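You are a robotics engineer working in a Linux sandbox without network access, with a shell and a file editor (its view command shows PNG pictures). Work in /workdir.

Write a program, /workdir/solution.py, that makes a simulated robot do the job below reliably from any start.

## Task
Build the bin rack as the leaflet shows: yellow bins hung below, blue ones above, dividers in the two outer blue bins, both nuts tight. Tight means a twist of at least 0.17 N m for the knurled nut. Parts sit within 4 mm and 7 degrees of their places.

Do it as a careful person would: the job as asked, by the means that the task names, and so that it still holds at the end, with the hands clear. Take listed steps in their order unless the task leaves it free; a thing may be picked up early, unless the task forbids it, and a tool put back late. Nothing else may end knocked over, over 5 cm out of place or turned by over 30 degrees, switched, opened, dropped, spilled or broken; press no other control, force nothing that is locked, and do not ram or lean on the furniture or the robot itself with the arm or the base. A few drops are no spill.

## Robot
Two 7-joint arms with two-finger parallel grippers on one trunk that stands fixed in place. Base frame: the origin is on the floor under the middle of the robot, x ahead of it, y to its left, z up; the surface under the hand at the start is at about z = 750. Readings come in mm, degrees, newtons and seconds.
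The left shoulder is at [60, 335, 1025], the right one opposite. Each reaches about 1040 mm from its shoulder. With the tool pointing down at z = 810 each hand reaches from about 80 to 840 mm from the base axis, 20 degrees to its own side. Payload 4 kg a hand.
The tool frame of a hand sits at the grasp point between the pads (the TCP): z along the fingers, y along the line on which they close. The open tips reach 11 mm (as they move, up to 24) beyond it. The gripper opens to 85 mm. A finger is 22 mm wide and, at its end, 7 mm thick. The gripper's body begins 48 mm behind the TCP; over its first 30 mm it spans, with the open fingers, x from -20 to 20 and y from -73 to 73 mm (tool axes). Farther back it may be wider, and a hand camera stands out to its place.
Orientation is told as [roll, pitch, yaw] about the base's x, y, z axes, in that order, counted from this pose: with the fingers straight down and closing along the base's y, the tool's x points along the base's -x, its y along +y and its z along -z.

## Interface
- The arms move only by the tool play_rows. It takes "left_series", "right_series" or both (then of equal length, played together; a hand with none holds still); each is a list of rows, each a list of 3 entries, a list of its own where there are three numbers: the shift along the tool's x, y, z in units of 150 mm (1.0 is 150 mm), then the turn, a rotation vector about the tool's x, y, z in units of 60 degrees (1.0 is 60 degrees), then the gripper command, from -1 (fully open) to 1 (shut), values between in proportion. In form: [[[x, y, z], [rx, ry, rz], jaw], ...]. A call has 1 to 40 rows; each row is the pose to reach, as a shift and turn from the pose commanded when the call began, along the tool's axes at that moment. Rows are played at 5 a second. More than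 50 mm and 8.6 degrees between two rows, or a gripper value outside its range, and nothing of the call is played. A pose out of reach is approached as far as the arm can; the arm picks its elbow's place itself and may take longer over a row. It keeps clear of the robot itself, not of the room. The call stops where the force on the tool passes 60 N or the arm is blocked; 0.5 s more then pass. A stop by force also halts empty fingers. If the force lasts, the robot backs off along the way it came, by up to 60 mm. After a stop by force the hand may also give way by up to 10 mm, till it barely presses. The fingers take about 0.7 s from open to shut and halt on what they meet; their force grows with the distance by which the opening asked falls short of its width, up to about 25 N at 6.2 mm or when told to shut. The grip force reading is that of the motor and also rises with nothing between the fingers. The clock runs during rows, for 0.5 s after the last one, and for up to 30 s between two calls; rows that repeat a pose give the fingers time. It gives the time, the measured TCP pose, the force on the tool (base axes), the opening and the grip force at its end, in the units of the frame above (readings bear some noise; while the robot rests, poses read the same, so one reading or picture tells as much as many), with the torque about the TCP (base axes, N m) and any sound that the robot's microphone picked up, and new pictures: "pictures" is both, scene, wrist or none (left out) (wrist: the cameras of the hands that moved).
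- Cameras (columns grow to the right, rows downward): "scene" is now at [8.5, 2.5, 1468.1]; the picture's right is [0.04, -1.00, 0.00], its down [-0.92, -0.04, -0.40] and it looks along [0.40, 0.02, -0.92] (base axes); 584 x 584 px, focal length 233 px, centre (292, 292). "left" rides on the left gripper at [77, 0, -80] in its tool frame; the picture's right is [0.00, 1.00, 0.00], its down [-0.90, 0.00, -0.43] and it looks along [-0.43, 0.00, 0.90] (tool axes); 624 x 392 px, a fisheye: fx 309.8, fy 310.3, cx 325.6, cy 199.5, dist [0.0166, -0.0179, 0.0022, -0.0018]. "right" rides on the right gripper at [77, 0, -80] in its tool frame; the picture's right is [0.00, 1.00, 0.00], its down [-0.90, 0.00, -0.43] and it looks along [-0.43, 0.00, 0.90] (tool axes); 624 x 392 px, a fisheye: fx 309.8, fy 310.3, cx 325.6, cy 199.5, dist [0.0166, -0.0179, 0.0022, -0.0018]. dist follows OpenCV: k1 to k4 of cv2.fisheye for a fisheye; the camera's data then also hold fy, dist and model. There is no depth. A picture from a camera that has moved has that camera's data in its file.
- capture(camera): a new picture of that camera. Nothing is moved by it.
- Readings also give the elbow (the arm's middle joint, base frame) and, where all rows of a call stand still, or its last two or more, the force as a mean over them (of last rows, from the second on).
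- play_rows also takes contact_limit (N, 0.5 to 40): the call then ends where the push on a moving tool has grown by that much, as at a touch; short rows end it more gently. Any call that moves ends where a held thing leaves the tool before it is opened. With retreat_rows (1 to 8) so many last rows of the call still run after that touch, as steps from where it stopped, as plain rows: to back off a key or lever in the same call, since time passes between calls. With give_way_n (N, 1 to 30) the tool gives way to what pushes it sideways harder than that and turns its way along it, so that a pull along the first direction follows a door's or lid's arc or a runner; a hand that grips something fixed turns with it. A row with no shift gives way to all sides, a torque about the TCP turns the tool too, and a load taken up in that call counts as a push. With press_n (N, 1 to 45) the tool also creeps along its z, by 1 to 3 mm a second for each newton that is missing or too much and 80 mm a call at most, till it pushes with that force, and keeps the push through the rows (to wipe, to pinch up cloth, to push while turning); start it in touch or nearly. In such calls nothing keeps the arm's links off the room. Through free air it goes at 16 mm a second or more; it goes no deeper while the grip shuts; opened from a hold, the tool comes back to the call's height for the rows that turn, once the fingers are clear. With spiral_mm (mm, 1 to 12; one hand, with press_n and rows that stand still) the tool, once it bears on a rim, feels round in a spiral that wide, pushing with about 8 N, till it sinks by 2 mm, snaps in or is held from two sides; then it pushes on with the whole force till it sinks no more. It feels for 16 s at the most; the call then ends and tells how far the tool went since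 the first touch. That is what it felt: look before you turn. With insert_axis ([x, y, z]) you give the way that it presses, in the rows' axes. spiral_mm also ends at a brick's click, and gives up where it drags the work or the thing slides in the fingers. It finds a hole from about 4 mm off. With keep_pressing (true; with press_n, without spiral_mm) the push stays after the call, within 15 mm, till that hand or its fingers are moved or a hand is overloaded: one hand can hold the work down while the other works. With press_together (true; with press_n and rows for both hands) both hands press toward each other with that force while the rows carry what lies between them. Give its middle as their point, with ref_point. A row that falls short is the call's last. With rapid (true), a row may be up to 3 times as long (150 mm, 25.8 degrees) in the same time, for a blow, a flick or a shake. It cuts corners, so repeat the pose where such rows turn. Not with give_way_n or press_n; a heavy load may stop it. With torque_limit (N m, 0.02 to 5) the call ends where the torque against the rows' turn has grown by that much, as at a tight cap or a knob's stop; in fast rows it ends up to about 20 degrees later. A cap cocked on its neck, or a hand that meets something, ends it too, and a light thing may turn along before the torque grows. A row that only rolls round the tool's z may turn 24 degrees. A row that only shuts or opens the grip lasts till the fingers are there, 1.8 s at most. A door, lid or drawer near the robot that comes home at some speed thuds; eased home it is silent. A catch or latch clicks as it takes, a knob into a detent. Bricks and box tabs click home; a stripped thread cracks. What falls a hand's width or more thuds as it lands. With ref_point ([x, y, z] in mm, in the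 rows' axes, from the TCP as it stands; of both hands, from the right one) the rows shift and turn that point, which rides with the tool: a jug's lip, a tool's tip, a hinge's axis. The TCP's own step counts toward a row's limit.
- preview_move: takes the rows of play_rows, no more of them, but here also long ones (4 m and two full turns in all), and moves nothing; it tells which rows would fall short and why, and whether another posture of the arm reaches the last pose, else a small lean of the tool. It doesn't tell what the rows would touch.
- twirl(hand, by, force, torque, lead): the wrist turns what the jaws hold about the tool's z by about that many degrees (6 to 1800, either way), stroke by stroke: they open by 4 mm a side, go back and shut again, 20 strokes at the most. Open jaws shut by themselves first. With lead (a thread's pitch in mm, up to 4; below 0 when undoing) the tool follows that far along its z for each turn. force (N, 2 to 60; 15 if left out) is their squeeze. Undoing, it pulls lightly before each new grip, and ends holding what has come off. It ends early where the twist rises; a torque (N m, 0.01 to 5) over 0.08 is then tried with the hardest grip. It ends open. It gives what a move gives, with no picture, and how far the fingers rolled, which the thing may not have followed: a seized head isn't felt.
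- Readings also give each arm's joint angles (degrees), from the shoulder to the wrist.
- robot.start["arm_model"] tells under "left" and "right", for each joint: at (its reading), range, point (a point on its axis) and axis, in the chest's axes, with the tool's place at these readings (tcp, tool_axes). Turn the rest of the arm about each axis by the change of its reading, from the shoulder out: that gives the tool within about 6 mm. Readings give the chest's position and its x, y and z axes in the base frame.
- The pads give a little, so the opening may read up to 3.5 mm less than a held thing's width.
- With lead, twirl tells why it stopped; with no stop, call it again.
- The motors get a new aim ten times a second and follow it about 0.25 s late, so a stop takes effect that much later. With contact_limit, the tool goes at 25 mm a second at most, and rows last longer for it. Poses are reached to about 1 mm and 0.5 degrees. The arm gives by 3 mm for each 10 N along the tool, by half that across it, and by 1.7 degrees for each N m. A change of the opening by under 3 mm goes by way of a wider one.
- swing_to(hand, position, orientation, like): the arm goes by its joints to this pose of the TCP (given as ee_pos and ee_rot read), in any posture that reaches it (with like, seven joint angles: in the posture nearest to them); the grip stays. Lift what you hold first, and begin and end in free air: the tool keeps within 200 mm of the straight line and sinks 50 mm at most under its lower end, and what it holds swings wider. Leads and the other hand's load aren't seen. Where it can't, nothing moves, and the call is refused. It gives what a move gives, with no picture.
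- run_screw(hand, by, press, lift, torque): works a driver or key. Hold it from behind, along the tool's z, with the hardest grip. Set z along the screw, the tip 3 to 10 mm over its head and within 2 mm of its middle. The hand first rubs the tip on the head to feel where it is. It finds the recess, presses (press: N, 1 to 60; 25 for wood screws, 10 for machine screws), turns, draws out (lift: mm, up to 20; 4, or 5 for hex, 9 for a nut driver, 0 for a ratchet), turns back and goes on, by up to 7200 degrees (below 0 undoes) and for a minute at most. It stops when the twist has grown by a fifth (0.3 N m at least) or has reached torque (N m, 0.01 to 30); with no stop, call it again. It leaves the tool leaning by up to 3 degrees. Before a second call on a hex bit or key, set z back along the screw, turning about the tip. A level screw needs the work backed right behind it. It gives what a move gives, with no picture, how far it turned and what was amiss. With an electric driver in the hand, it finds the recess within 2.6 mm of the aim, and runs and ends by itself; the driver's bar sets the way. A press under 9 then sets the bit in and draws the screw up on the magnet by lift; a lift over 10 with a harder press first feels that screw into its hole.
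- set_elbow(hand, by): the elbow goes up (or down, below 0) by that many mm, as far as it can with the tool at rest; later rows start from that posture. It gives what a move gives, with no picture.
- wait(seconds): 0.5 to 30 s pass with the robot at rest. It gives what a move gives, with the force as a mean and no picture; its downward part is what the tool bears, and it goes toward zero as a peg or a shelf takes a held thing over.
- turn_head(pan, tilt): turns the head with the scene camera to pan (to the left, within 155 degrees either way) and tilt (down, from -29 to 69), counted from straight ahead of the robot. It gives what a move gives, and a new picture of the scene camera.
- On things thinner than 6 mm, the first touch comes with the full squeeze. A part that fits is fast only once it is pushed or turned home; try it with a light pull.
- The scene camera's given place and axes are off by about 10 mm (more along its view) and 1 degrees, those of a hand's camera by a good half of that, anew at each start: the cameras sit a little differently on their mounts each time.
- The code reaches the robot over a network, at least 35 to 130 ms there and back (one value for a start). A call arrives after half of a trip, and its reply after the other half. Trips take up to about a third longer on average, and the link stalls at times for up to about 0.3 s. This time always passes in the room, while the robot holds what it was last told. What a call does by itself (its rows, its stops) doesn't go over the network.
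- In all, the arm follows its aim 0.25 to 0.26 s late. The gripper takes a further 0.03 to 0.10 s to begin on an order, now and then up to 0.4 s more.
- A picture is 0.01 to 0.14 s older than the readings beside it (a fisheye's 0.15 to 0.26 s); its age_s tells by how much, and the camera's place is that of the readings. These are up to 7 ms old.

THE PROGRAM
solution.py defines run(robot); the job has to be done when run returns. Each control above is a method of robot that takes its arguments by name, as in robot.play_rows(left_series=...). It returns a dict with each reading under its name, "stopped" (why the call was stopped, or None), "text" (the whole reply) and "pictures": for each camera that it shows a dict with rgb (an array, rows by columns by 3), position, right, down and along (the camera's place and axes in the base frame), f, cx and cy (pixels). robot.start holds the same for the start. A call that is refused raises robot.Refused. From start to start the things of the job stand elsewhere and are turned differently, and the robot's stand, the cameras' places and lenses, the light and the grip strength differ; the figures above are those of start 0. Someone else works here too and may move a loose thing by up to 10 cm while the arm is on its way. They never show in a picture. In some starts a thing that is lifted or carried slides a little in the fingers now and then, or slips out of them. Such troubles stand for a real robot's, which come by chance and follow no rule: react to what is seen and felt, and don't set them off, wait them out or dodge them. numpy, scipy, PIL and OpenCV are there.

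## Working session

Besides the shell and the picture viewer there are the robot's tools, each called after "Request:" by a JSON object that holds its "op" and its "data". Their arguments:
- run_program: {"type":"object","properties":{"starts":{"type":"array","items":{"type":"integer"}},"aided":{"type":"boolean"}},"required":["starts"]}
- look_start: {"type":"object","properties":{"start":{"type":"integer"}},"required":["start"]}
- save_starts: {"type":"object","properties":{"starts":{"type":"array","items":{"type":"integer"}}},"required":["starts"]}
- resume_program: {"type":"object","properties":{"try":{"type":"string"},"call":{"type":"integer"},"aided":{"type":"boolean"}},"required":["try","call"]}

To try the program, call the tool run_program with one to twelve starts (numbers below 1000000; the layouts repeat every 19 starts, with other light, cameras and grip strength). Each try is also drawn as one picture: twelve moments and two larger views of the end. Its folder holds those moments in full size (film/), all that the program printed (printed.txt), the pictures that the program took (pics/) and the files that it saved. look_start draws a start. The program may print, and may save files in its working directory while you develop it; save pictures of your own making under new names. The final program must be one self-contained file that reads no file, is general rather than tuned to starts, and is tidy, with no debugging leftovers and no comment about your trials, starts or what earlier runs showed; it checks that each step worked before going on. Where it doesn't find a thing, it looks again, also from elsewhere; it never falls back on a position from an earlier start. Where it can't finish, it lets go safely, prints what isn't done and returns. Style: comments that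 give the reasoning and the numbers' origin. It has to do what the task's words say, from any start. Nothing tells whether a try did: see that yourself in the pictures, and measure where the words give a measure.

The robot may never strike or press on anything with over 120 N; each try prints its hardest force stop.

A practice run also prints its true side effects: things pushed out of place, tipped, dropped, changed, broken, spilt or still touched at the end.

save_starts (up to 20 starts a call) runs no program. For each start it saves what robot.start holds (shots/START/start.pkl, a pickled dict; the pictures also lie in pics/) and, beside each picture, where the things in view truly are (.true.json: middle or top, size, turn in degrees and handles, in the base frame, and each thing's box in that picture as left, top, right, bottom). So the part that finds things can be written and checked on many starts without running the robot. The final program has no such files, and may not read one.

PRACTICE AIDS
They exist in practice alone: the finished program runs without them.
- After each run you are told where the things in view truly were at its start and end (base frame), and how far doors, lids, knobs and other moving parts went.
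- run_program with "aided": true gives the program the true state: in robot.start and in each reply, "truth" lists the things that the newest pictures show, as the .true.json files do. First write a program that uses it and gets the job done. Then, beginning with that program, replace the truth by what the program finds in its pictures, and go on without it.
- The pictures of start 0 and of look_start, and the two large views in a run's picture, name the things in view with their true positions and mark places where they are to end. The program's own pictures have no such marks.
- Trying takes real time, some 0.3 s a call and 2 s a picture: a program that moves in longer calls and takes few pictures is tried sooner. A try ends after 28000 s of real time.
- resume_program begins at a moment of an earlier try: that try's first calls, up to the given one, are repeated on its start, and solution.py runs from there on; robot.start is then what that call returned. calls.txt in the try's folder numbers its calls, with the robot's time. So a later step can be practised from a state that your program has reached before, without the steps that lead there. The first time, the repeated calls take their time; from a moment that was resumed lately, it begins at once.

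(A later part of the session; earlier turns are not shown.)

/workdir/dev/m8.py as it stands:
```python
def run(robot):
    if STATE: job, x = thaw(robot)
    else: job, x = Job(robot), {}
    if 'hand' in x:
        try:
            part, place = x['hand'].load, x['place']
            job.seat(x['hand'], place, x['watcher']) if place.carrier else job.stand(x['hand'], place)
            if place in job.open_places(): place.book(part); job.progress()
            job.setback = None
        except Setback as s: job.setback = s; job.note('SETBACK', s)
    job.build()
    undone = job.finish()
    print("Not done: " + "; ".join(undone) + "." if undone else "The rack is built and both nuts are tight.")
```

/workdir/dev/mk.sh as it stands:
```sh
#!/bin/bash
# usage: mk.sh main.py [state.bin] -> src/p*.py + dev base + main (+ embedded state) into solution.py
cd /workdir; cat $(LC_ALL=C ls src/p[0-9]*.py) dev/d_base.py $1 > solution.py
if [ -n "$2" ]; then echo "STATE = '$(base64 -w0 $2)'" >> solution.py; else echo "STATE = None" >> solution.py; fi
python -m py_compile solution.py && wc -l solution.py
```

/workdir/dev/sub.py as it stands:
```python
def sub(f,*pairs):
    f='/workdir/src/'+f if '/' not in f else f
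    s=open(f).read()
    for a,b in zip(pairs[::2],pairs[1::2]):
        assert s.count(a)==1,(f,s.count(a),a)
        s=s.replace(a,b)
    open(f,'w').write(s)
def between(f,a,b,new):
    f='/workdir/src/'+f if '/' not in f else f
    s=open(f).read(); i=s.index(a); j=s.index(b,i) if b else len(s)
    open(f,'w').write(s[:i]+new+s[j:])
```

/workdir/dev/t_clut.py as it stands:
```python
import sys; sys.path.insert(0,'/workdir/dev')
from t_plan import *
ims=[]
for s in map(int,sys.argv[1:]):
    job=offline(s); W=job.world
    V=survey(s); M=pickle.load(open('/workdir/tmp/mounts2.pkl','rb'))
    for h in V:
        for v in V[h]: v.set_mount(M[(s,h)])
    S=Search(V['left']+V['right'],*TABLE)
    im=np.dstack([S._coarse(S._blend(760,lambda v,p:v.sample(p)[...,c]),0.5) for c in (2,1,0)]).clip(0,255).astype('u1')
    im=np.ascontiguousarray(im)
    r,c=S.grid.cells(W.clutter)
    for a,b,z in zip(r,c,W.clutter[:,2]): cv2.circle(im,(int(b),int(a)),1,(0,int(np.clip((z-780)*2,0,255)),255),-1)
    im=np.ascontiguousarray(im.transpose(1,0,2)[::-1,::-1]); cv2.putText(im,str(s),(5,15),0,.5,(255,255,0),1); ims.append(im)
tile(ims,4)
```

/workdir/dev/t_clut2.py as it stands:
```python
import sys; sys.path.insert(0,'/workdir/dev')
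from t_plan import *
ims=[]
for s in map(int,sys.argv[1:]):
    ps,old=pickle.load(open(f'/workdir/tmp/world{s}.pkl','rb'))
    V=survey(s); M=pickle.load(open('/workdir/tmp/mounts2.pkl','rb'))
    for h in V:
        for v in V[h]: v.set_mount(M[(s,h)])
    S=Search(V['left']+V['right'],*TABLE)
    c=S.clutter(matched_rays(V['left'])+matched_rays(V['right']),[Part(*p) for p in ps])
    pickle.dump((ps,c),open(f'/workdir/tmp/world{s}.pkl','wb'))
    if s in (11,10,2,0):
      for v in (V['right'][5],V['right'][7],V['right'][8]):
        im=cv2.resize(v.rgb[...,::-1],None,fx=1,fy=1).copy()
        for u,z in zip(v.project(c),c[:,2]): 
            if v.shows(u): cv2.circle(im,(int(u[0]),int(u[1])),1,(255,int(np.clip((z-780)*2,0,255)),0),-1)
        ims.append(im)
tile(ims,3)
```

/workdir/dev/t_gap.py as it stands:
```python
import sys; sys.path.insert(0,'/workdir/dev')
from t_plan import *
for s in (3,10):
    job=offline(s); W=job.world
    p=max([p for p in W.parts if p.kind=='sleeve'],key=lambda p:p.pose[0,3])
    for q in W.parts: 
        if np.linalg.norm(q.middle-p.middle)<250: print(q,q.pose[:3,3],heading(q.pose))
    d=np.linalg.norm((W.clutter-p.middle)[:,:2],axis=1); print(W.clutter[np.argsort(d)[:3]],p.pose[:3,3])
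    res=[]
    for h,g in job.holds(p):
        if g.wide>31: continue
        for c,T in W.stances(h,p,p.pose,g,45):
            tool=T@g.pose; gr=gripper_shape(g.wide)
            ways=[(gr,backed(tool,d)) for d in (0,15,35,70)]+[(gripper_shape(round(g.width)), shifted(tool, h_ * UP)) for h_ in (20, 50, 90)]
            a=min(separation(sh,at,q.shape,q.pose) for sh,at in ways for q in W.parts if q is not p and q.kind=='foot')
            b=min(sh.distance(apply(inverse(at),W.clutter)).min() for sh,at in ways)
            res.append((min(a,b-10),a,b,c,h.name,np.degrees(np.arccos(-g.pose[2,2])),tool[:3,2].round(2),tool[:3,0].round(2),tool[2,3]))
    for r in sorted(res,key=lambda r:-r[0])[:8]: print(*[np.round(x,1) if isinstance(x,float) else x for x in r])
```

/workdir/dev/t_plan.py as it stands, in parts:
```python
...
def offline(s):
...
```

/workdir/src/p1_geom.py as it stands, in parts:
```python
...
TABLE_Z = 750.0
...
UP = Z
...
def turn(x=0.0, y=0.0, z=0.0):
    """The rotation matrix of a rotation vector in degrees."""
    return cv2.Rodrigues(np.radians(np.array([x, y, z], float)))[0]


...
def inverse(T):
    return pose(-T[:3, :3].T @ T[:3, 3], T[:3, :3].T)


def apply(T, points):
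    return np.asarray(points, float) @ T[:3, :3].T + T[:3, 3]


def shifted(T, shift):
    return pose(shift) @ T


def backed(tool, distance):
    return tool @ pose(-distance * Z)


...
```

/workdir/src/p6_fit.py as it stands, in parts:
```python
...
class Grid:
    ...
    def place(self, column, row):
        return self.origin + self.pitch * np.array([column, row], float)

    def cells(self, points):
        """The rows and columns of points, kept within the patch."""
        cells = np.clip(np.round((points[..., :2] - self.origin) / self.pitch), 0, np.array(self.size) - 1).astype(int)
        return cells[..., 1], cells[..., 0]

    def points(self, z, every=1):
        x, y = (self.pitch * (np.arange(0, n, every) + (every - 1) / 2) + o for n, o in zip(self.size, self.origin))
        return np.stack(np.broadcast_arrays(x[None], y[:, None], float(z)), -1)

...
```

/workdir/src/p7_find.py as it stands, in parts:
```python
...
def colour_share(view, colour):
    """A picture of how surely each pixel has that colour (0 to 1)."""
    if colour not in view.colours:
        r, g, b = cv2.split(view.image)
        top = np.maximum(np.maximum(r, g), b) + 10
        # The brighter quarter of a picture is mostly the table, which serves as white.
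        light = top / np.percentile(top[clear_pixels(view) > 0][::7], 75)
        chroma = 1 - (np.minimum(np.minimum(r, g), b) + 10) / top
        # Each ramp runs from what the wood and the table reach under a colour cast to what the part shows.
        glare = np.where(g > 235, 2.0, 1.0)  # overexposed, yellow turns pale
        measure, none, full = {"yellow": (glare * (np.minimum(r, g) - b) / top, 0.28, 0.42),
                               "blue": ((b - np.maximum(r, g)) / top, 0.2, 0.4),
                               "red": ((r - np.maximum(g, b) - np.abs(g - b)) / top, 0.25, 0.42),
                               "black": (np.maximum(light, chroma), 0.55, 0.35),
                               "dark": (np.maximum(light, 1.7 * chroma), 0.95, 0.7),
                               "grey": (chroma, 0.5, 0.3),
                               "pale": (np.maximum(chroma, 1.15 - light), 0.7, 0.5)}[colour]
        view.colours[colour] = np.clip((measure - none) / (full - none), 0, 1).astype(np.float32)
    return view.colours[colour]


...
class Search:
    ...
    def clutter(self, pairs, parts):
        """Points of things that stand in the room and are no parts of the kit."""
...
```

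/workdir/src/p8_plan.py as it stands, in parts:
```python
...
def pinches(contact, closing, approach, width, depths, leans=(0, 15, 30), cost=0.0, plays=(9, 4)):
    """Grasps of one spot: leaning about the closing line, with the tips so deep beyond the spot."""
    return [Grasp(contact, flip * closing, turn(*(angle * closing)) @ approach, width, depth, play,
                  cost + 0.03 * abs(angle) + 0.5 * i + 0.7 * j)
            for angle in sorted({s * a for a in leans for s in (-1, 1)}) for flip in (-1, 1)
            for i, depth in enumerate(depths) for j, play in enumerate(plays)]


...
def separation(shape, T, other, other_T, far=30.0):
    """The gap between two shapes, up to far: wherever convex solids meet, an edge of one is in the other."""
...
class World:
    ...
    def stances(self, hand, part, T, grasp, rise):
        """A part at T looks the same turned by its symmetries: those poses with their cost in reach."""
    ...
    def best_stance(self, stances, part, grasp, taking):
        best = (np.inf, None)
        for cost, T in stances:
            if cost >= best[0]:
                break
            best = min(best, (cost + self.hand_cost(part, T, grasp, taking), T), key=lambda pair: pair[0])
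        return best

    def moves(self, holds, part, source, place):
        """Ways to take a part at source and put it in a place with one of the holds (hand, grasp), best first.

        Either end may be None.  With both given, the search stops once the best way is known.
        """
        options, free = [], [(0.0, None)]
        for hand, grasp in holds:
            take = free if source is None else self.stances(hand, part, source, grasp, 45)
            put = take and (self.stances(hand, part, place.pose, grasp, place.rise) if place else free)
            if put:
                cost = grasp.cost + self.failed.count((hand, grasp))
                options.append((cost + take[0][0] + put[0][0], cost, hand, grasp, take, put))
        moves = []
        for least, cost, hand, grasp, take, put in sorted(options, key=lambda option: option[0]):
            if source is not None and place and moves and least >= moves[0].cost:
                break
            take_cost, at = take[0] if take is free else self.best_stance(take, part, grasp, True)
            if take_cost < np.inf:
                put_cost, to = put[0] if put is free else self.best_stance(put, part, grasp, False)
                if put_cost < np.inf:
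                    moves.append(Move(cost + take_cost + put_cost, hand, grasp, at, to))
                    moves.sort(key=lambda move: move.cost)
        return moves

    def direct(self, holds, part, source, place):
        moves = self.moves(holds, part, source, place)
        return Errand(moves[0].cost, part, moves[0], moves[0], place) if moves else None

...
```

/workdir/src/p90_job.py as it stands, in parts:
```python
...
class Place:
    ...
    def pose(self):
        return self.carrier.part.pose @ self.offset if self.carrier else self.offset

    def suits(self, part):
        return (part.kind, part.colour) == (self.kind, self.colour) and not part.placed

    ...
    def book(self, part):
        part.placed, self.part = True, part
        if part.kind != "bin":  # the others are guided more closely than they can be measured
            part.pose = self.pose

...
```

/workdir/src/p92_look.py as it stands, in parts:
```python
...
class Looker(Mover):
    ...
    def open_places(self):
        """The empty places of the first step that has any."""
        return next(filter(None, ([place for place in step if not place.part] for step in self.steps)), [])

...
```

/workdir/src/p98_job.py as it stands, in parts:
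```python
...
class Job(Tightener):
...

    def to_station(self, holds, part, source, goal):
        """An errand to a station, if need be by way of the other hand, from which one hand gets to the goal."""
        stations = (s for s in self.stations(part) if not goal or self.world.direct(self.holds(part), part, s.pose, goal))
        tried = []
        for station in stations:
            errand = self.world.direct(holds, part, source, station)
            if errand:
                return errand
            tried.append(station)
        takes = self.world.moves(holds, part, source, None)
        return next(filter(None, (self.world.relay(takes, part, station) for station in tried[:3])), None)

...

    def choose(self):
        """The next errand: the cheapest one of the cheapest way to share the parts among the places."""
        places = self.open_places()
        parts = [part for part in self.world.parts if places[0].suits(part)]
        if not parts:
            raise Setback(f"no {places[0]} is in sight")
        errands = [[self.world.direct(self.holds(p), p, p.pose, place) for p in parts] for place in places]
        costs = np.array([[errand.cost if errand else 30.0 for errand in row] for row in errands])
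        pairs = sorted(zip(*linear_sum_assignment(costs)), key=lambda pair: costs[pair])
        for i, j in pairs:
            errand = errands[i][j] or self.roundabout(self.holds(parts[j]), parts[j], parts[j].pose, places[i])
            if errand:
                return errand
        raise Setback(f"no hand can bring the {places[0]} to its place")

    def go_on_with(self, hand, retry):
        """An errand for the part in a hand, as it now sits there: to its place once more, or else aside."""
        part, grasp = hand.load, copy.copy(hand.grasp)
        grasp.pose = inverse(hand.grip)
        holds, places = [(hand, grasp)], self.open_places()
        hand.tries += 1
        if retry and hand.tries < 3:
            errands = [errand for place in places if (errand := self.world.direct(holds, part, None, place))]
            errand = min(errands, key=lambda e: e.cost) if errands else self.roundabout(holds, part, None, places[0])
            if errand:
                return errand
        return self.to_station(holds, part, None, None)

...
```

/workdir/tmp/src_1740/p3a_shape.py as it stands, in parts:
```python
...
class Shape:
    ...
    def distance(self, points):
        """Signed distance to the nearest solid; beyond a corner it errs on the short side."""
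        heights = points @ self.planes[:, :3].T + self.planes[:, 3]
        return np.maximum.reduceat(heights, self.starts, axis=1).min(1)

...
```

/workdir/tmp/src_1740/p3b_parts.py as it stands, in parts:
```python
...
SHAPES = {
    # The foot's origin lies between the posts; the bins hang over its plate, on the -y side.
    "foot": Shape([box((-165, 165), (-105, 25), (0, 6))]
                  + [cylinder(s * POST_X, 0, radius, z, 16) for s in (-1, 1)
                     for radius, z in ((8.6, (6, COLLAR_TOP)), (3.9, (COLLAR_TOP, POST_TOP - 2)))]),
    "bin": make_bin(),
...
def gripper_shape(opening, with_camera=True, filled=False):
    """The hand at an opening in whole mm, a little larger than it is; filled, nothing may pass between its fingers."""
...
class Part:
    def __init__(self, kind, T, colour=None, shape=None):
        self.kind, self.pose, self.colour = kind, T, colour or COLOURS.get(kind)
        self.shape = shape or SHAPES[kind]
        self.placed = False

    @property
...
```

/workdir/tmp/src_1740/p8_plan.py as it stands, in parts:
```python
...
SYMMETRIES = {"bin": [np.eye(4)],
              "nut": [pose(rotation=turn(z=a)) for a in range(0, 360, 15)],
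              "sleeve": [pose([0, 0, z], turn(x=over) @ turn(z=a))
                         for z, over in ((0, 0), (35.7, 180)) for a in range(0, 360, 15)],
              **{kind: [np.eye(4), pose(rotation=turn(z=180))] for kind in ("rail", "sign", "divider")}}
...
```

View /workdir/tmp/a.png

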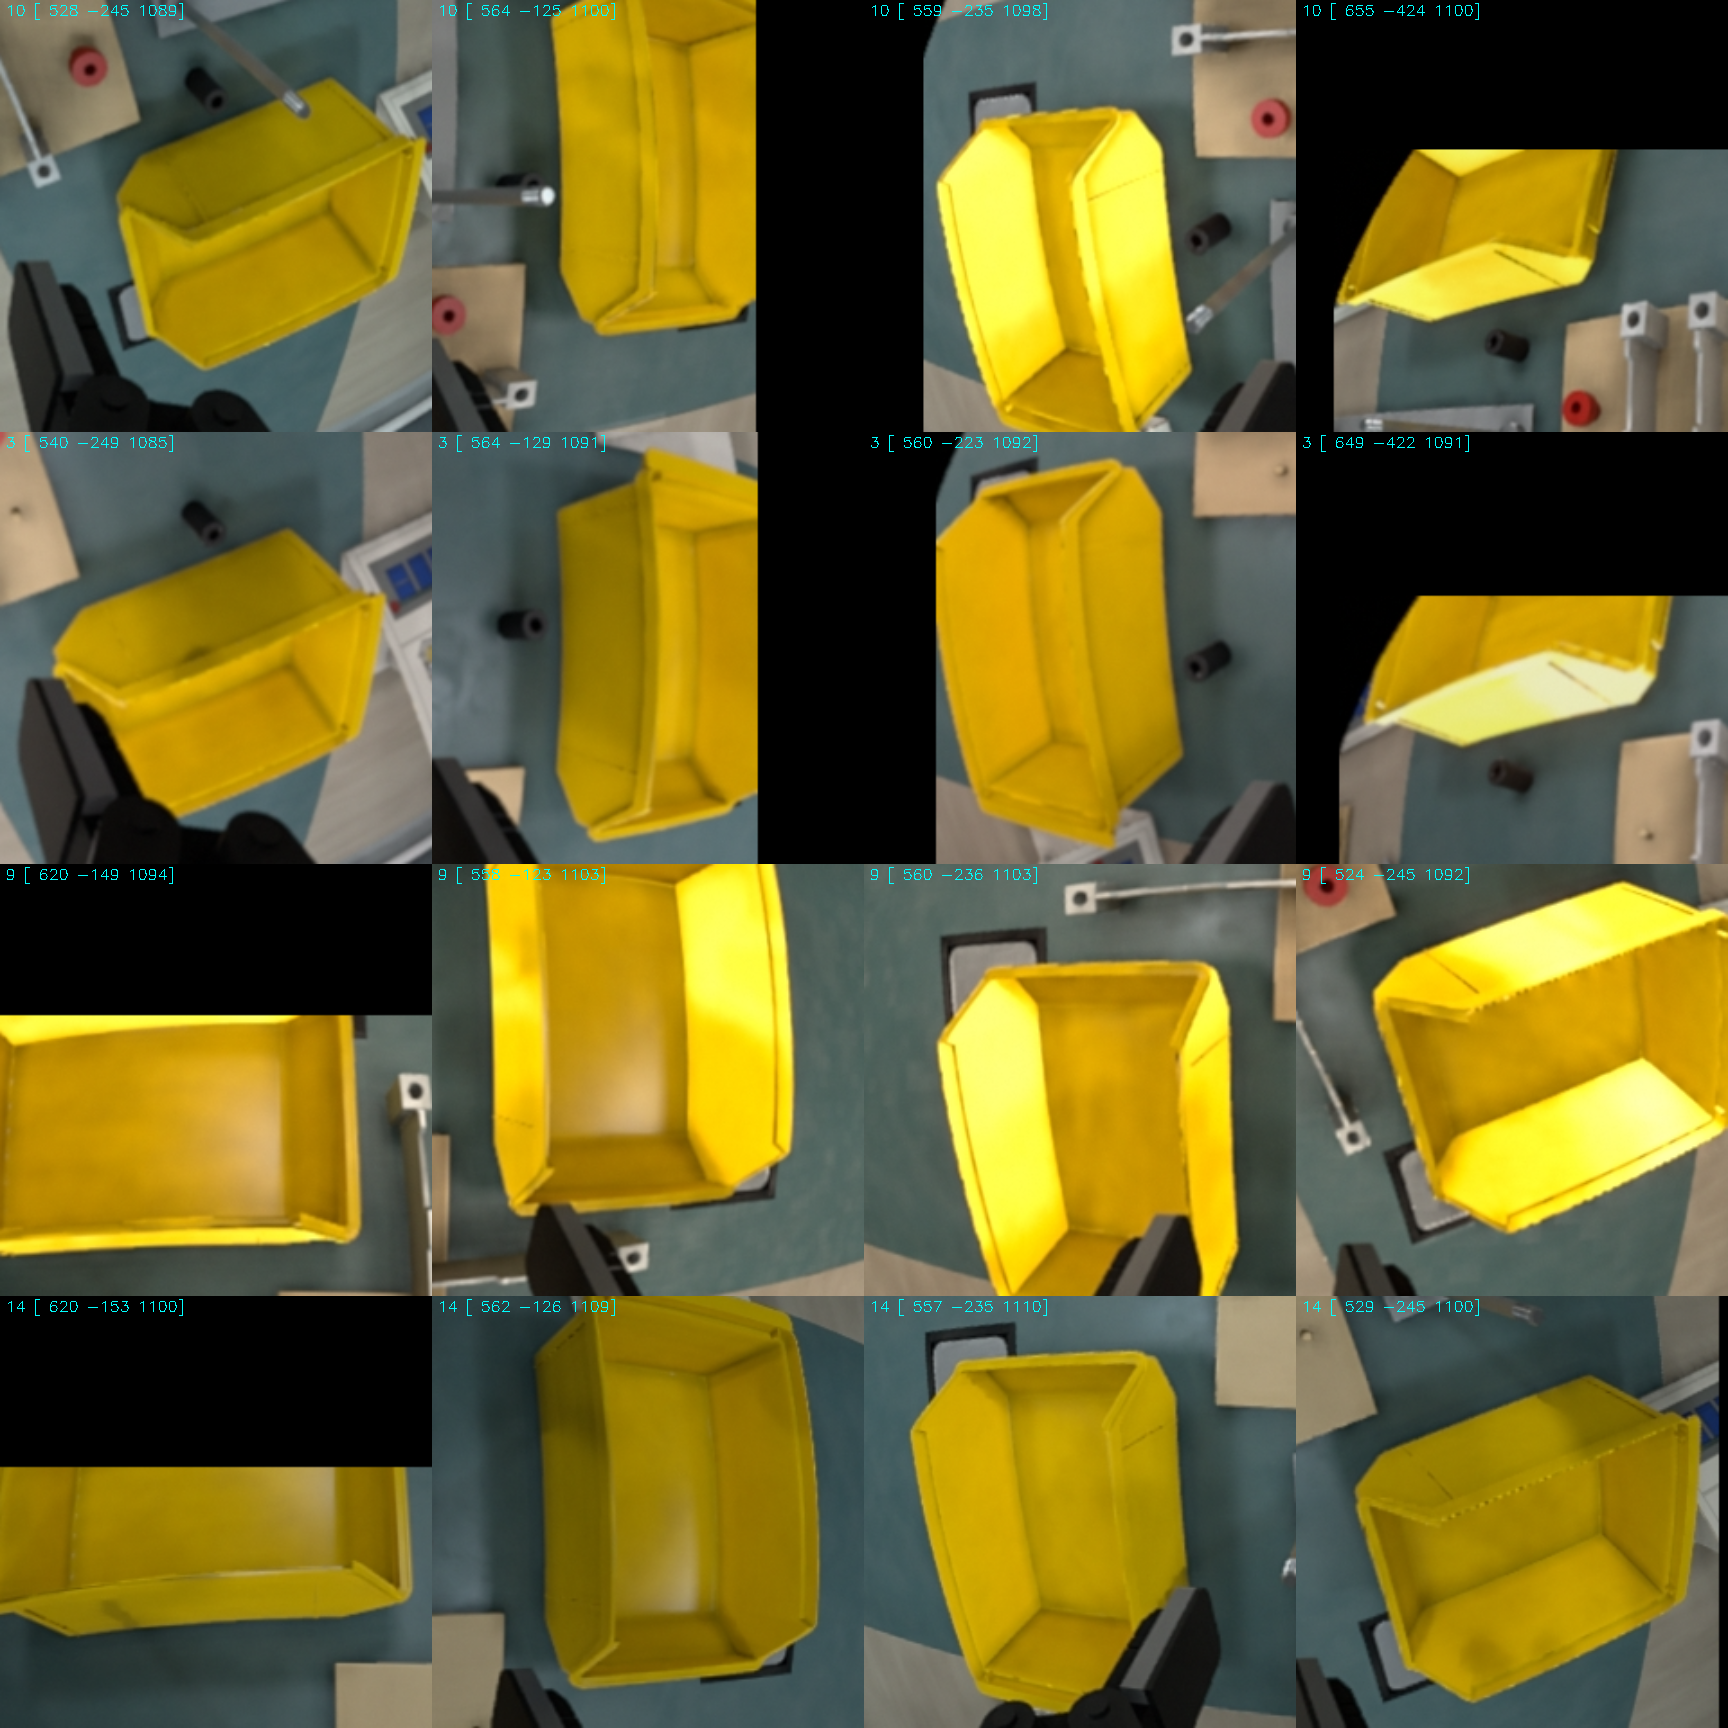

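```bash
cd /workdir; python - <<'E'
import sys; sys.path.insert(0,'/workdir/dev')
from sub import *
between('p7_find.py',"        # Big plain bins give no matches","        return np.vstack(found)",'''        # Big plain bins give no matches, but all views agree on their colour.  They also agree on
        # the air in front of one, so only what is borne from below, or juts out sideways, counts.
        for colour in ("yellow", "blue"):
            solid = np.ones(self.grid.size[::-1], np.uint8)
            for z in TABLE_Z + np.arange(2, 140, 16):
                solid = cv2.dilate(solid, np.ones((7, 1))) & ndimage.binary_fill_holes(self.colour(colour, z) > 0.6)
                solid[self.grid.cells(np.vstack([apply(part.pose, part.shape.points) for part in parts]))] = 0
                solid = cv2.morphologyEx(solid, cv2.MORPH_OPEN, np.ones((27, 27)))
                core = cv2.erode(solid, None)
                found.append(self.grid.points(z)[core > cv2.erode(core, None)][::3])
''')
E
export OMP_NUM_THREADS=1; python dev/t_clut2.py $(seq 0 9) & python dev/t_clut2.py $(seq 10 18); wait; python dev/t_clut.py $(seq 0 18) & python dev/t_gap.py; wait
```

```text
foot [603.47 -50.12 749.14] -126.90250291315095
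nut [ 643.83 -241.17  755.83] -0.22659937425268192
sleeve [ 762.97 -116.08  747.37] -0.901684613537698
rail [ 608.91 -293.56  755.86] -179.95457733287236
[[ 808.75 -117.25  864.  ]
 [ 808.75 -117.25  848.  ]
 [ 808.75 -117.25  752.  ]] [ 762.97 -116.08  747.37]
15.4 30.0 25.4 0.0 left 30.0 [ 0.51 -0.   -0.86] [ 0.86 -0.02  0.51] 789.8
15.4 30.0 25.4 0.0 left 30.0 [ 0.51 -0.   -0.86] [-0.86  0.02 -0.51] 789.8
15.4 30.0 25.4 0.0 left 30.0 [ 0.51 -0.   -0.86] [-0.86  0.02 -0.51] 789.8
15.4 30.0 25.4 0.0 left 30.0 [ 0.51 -0.   -0.86] [ 0.86 -0.02  0.51] 789.8
15.4 30.0 25.4 0.8 right 30.0 [ 0.51 -0.   -0.86] [ 0.86 -0.02  0.51] 789.8
15.4 30.0 25.4 0.8 right 30.0 [ 0.51 -0.   -0.86] [-0.86  0.02 -0.51] 789.8
15.4 30.0 25.4 0.8 right 30.0 [ 0.51 -0.   -0.86] [-0.86  0.02 -0.51] 789.8
15.4 30.0 25.4 0.8 right 30.0 [ 0.51 -0.   -0.86] [ 0.86 -0.02  0.51] 789.8
foot [703.41  28.93 748.46] -93.22410393623957
nut [ 640.58 -196.2   755.73] -0.2124481983069717
nut [ 705.56 -194.66  755.77] -0.2402076103095794
sleeve [ 760.39 -113.42  747.53] 0.16964218746750637
rail [ 606.71 -249.68  755.12] 1.3711848462597913
rail [ 607.85 -298.19  755.31] 1.368822150445939
[[ 805.75 -114.25  864.  ]
 [ 805.75 -114.25  880.  ]
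 [ 805.75 -111.25  848.  ]] [ 760.39 -113.42  747.53]
3.3 6.0 13.3 1.4 left 50.0 [ 0.39 -0.66 -0.65] [ 0.32 -0.56  0.76] 782.1
3.3 3.6 13.3 1.4 left 50.0 [ 0.39 -0.66 -0.65] [-0.32  0.56 -0.76] 782.1
3.3 3.6 13.3 1.4 left 50.0 [ 0.39 -0.66 -0.65] [-0.32  0.56 -0.76] 782.1
3.3 6.0 13.3 1.4 left 50.0 [ 0.39 -0.66 -0.65] [ 0.32 -0.56  0.76] 782.1
3.3 6.0 13.3 2.0 right 50.0 [ 0.39 -0.66 -0.65] [ 0.32 -0.56  0.76] 782.1
3.3 3.6 13.3 2.0 right 50.0 [ 0.39 -0.66 -0.65] [-0.32  0.56 -0.76] 782.1
3.3 3.6 13.3 2.0 right 50.0 [ 0.39 -0.66 -0.65] [-0.32  0.56 -0.76] 782.1
3.3 6.0 13.3 2.0 right 50.0 [ 0.39 -0.66 -0.65] [ 0.32 -0.56  0.76] 782.1
```

View /workdir/tmp/a.png

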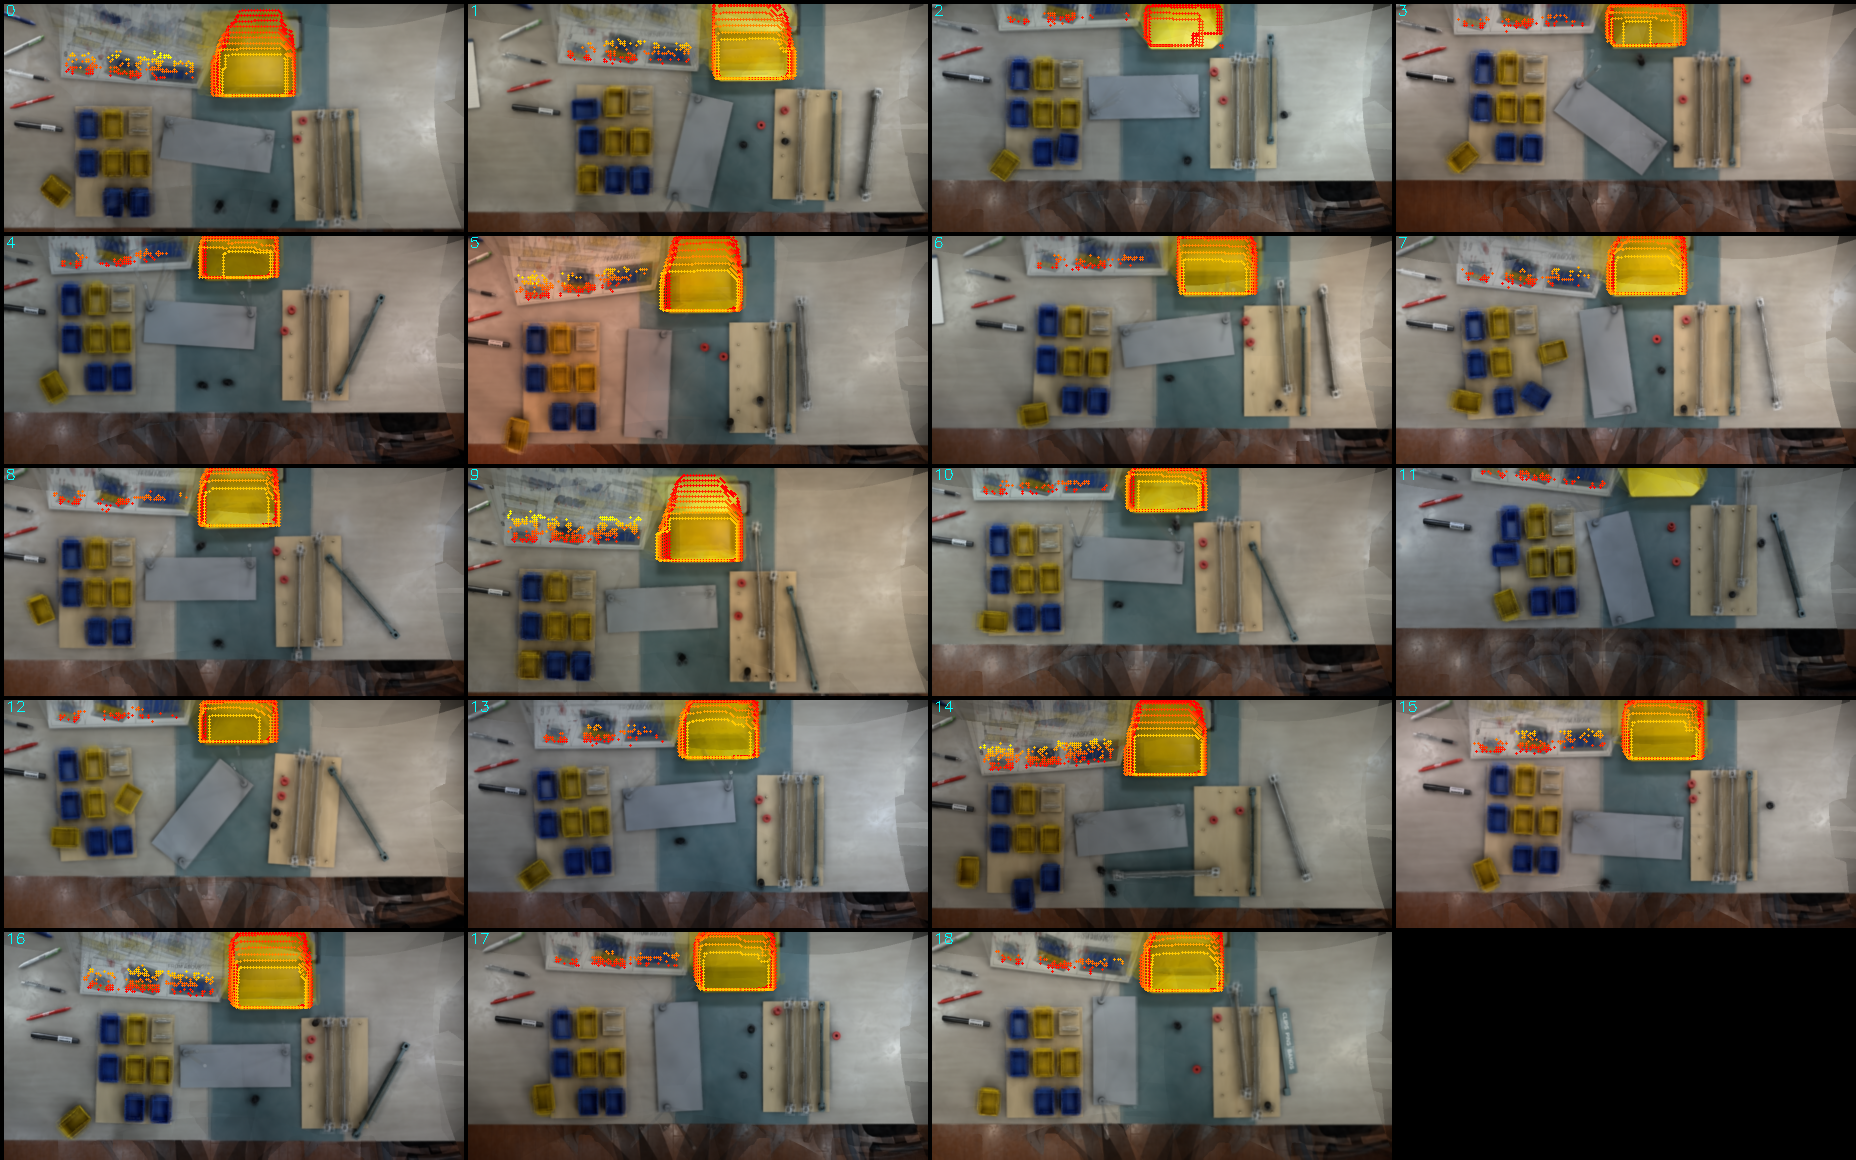

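```bash
cd /workdir; sed -i 's/g > 235, 2.0/g > 225, 2.0/' src/p7_find.py; export OMP_NUM_THREADS=1; (python dev/t_plan.py 3 4 > tmp/p1.txt 2>&1 &  python dev/t_plan.py 10 8 > tmp/p2.txt 2>&1; wait); cat tmp/p1.txt tmp/p2.txt; dev/mk.sh dev/m8.py; python -m pyflakes solution.py 2>&1 | head
```

```text
3:  78s
4: raR3/15=6.8  49s
10: NONE(no hand can bring the sleeve to its place)  45s
8:  56s
2539 solution.py
python3.13: No module named pyflakes
```

```bash
cd /workdir; cat > dev/t_gap.py <<'E'
import sys; sys.path.insert(0,'/workdir/dev')
from t_plan import *
s=10
job=offline(s); W=job.world
for st in job.steps[:2]:
    for pl in st:
        c=[p for p in W.parts if pl.suits(p)][0]; c.pose=pl.pose; pl.book(c)
p=max([p for p in W.parts if p.kind=='sleeve'],key=lambda p:p.pose[0,3])
SYMMETRIES['sleeve']=[pose(rotation=turn(z=a)) for a in range(0,360,5)]
res=[]
gs=pinches((0,0,24),Y,-Z,19.6,(8,3,-3),(0,5,10,20,30,40,50,55),plays=(4,))
for h,g in itertools.product(job.rig.hands,gs):
    for c,T in W.stances(h,p,p.pose,g,45):
        tool=T@g.pose; gr=gripper_shape(g.wide)
        ways=[(gr,backed(tool,d)) for d in (0,15,35,70)]+[(gripper_shape(round(g.width)), shifted(tool, h_ * UP)) for h_ in (20, 50, 90)]
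        b=min(sh.distance(apply(inverse(at),W.clutter[W.clutter[:,0]<830][::2])).min() for sh,at in ways[:1])
        if b<5: continue
        a,k=min((separation(sh,at,q.shape,q.pose),q.kind) for sh,at in ways[:1] for q in W.parts if q is not p)
        if a<-2: continue
        b=min(sh.distance(apply(inverse(at),W.clutter)).min() for sh,at in ways)
        a,k=min((separation(sh,at,q.shape,q.pose),q.kind) for sh,at in ways for q in W.parts if q is not p)
        res.append((min(a,b-10),a,k,b,c,h.name,np.degrees(np.arccos(-g.pose[2,2])),tool[:3,2].round(2),tool[:3,0].round(2),tool[2,3]))
for r in sorted(res,key=lambda r:-r[0])[:24:2]: print(*[np.round(x,1) if isinstance(x,float) else x for x in r])
E
OMP_NUM_THREADS=1 python dev/t_gap.py
```

```text
-0.2 -0.2 rail 10.0 0.0 right 55.0 [ 0.28  0.78 -0.57] [0.19 0.53 0.82] 787.1
-1.1 -1.1 rail 10.0 0.0 right 55.0 [ 0.28  0.78 -0.57] [0.19 0.53 0.82] 783.7
-1.7 -1.7 foot 8.6 0.0 right 10.0 [ 0.16 -0.08 -0.98] [ 0.85 -0.49  0.17] 798.6
-1.9 -1.9 rail 9.9 0.0 right 55.0 [ 0.28  0.78 -0.57] [0.19 0.53 0.82] 780.8
-2.0 -2.0 foot 10.3 0.0 left 30.0 [ 0.29 -0.4  -0.87] [ 0.5  -0.71  0.5 ] 795.4
-2.0 -2.0 foot 10.3 0.0 right 30.0 [ 0.29 -0.4  -0.87] [ 0.5  -0.71  0.5 ] 795.4
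-2.0 -2.0 foot 10.3 0.0 left 30.0 [ 0.29 -0.4  -0.87] [-0.5   0.71 -0.5 ] 795.4
-2.0 -2.0 foot 10.3 0.0 right 30.0 [ 0.29 -0.4  -0.87] [-0.5   0.71 -0.5 ] 795.4
-2.3 -1.3 rail 7.7 0.0 left 30.0 [ 0.26 -0.42 -0.87] [ 0.43 -0.75  0.5 ] 795.4
-2.3 -1.3 rail 7.7 0.0 left 30.0 [ 0.26 -0.42 -0.87] [-0.43  0.75 -0.5 ] 795.4
-2.3 -1.3 rail 7.7 0.5 right 30.0 [ 0.26 -0.42 -0.87] [ 0.43 -0.75  0.5 ] 795.4
-2.3 -1.3 rail 7.7 0.5 right 30.0 [ 0.26 -0.42 -0.87] [-0.43  0.75 -0.5 ] 795.4
```

```bash
cd /workdir; python - <<'E'
import sys; sys.path.insert(0,'/workdir/dev')
from sub import *
sub('p90_job.py','''        return self.carrier.part.pose @ self.offset if self.carrier else self.offset
''','''        return (self.carrier.part or self.carrier).pose @ self.offset if self.carrier else self.offset
''')
sub('p8_plan.py','''    def moves(self, holds''','''    def can_take(self, holds, part):
        return any(self.best_stance(self.stances(hand, part, part.pose, grasp, 45), part, grasp, True)[0] < np.inf
                   for hand, grasp in holds)

    def moves(self, holds''')
sub('p98_job.py','''    def to_station(self, holds, part, source, goal):
        """An errand to a station, if need be by way of the other hand, from which one hand gets to the goal."""
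        stations = (s for s in self.stations(part) if not goal or self.world.direct(self.holds(part), part, s.pose, goal))
        tried = []
''','''    def to_station(self, holds, part, source, goal=None, later=None):
        """An errand to a station from which one hand will get to the goal, in the world as it is later."""
        later, tried = later or self.world, []
        stations = (s for s in self.stations(part) if not goal or later.direct(self.holds(part), part, s.pose, goal))
''','''    def choose(self):
''','''    def rescue(self, part):
        """An errand that fetches a part out early if the growing rack would wall it in, or None."""
        own = max(i for i, step in enumerate(self.steps) if step[0].suits(part))
        before = [place for step in self.steps[:own] for place in step if not place.part]
        later, holds = copy.copy(self.world), self.holds(part)
        later.parts = [p for p in self.world.parts if p is part or not any(place.suits(p) for place in before)]
        later.parts += [Part(place.kind, place.pose, place.colour, placed=True) for place in before]
        if before and not later.can_take(holds, part) and self.world.can_take(holds, part):
            return self.to_station(holds, part, part.pose, self.steps[own][0], later)
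        return None

    def choose(self):
''','''        places = self.open_places()
        parts = [part for part in self.world.parts if places[0].suits(part)]
''','''        for part in self.world.parts:
            if not part.placed and part.kind not in ("holder", "divider") and (errand := self.rescue(part)):
                return errand
        places = self.open_places()
        parts = [part for part in self.world.parts if places[0].suits(part)]
''','self.to_station(holds, part, None, None)','self.to_station(holds, part, None)')
sub('p3b_parts.py','colour=None, shape=None):','colour=None, shape=None, placed=False):','''        self.shape = shape or SHAPES[kind]
        self.placed = False
''','''        self.shape, self.placed = shape or SHAPES[kind], placed
''')
E
export OMP_NUM_THREADS=1; (python dev/t_plan.py 10 > tmp/p1.txt 2>&1 &  python dev/t_plan.py 11 > tmp/p2.txt 2>&1; wait); cat tmp/p1.txt tmp/p2.txt; dev/mk.sh dev/m8.py
```

```text
10: slR20/50->STATION[475   4 750]=7.1  73s
11: biL3/0=5.9 biL54/0->STATION[ 512 -200  750]=1.0 nuR16/165>L24/25@[ 520    0 1020][ 0.   1.  -0.3]=8.1  54s
2556 solution.py
```

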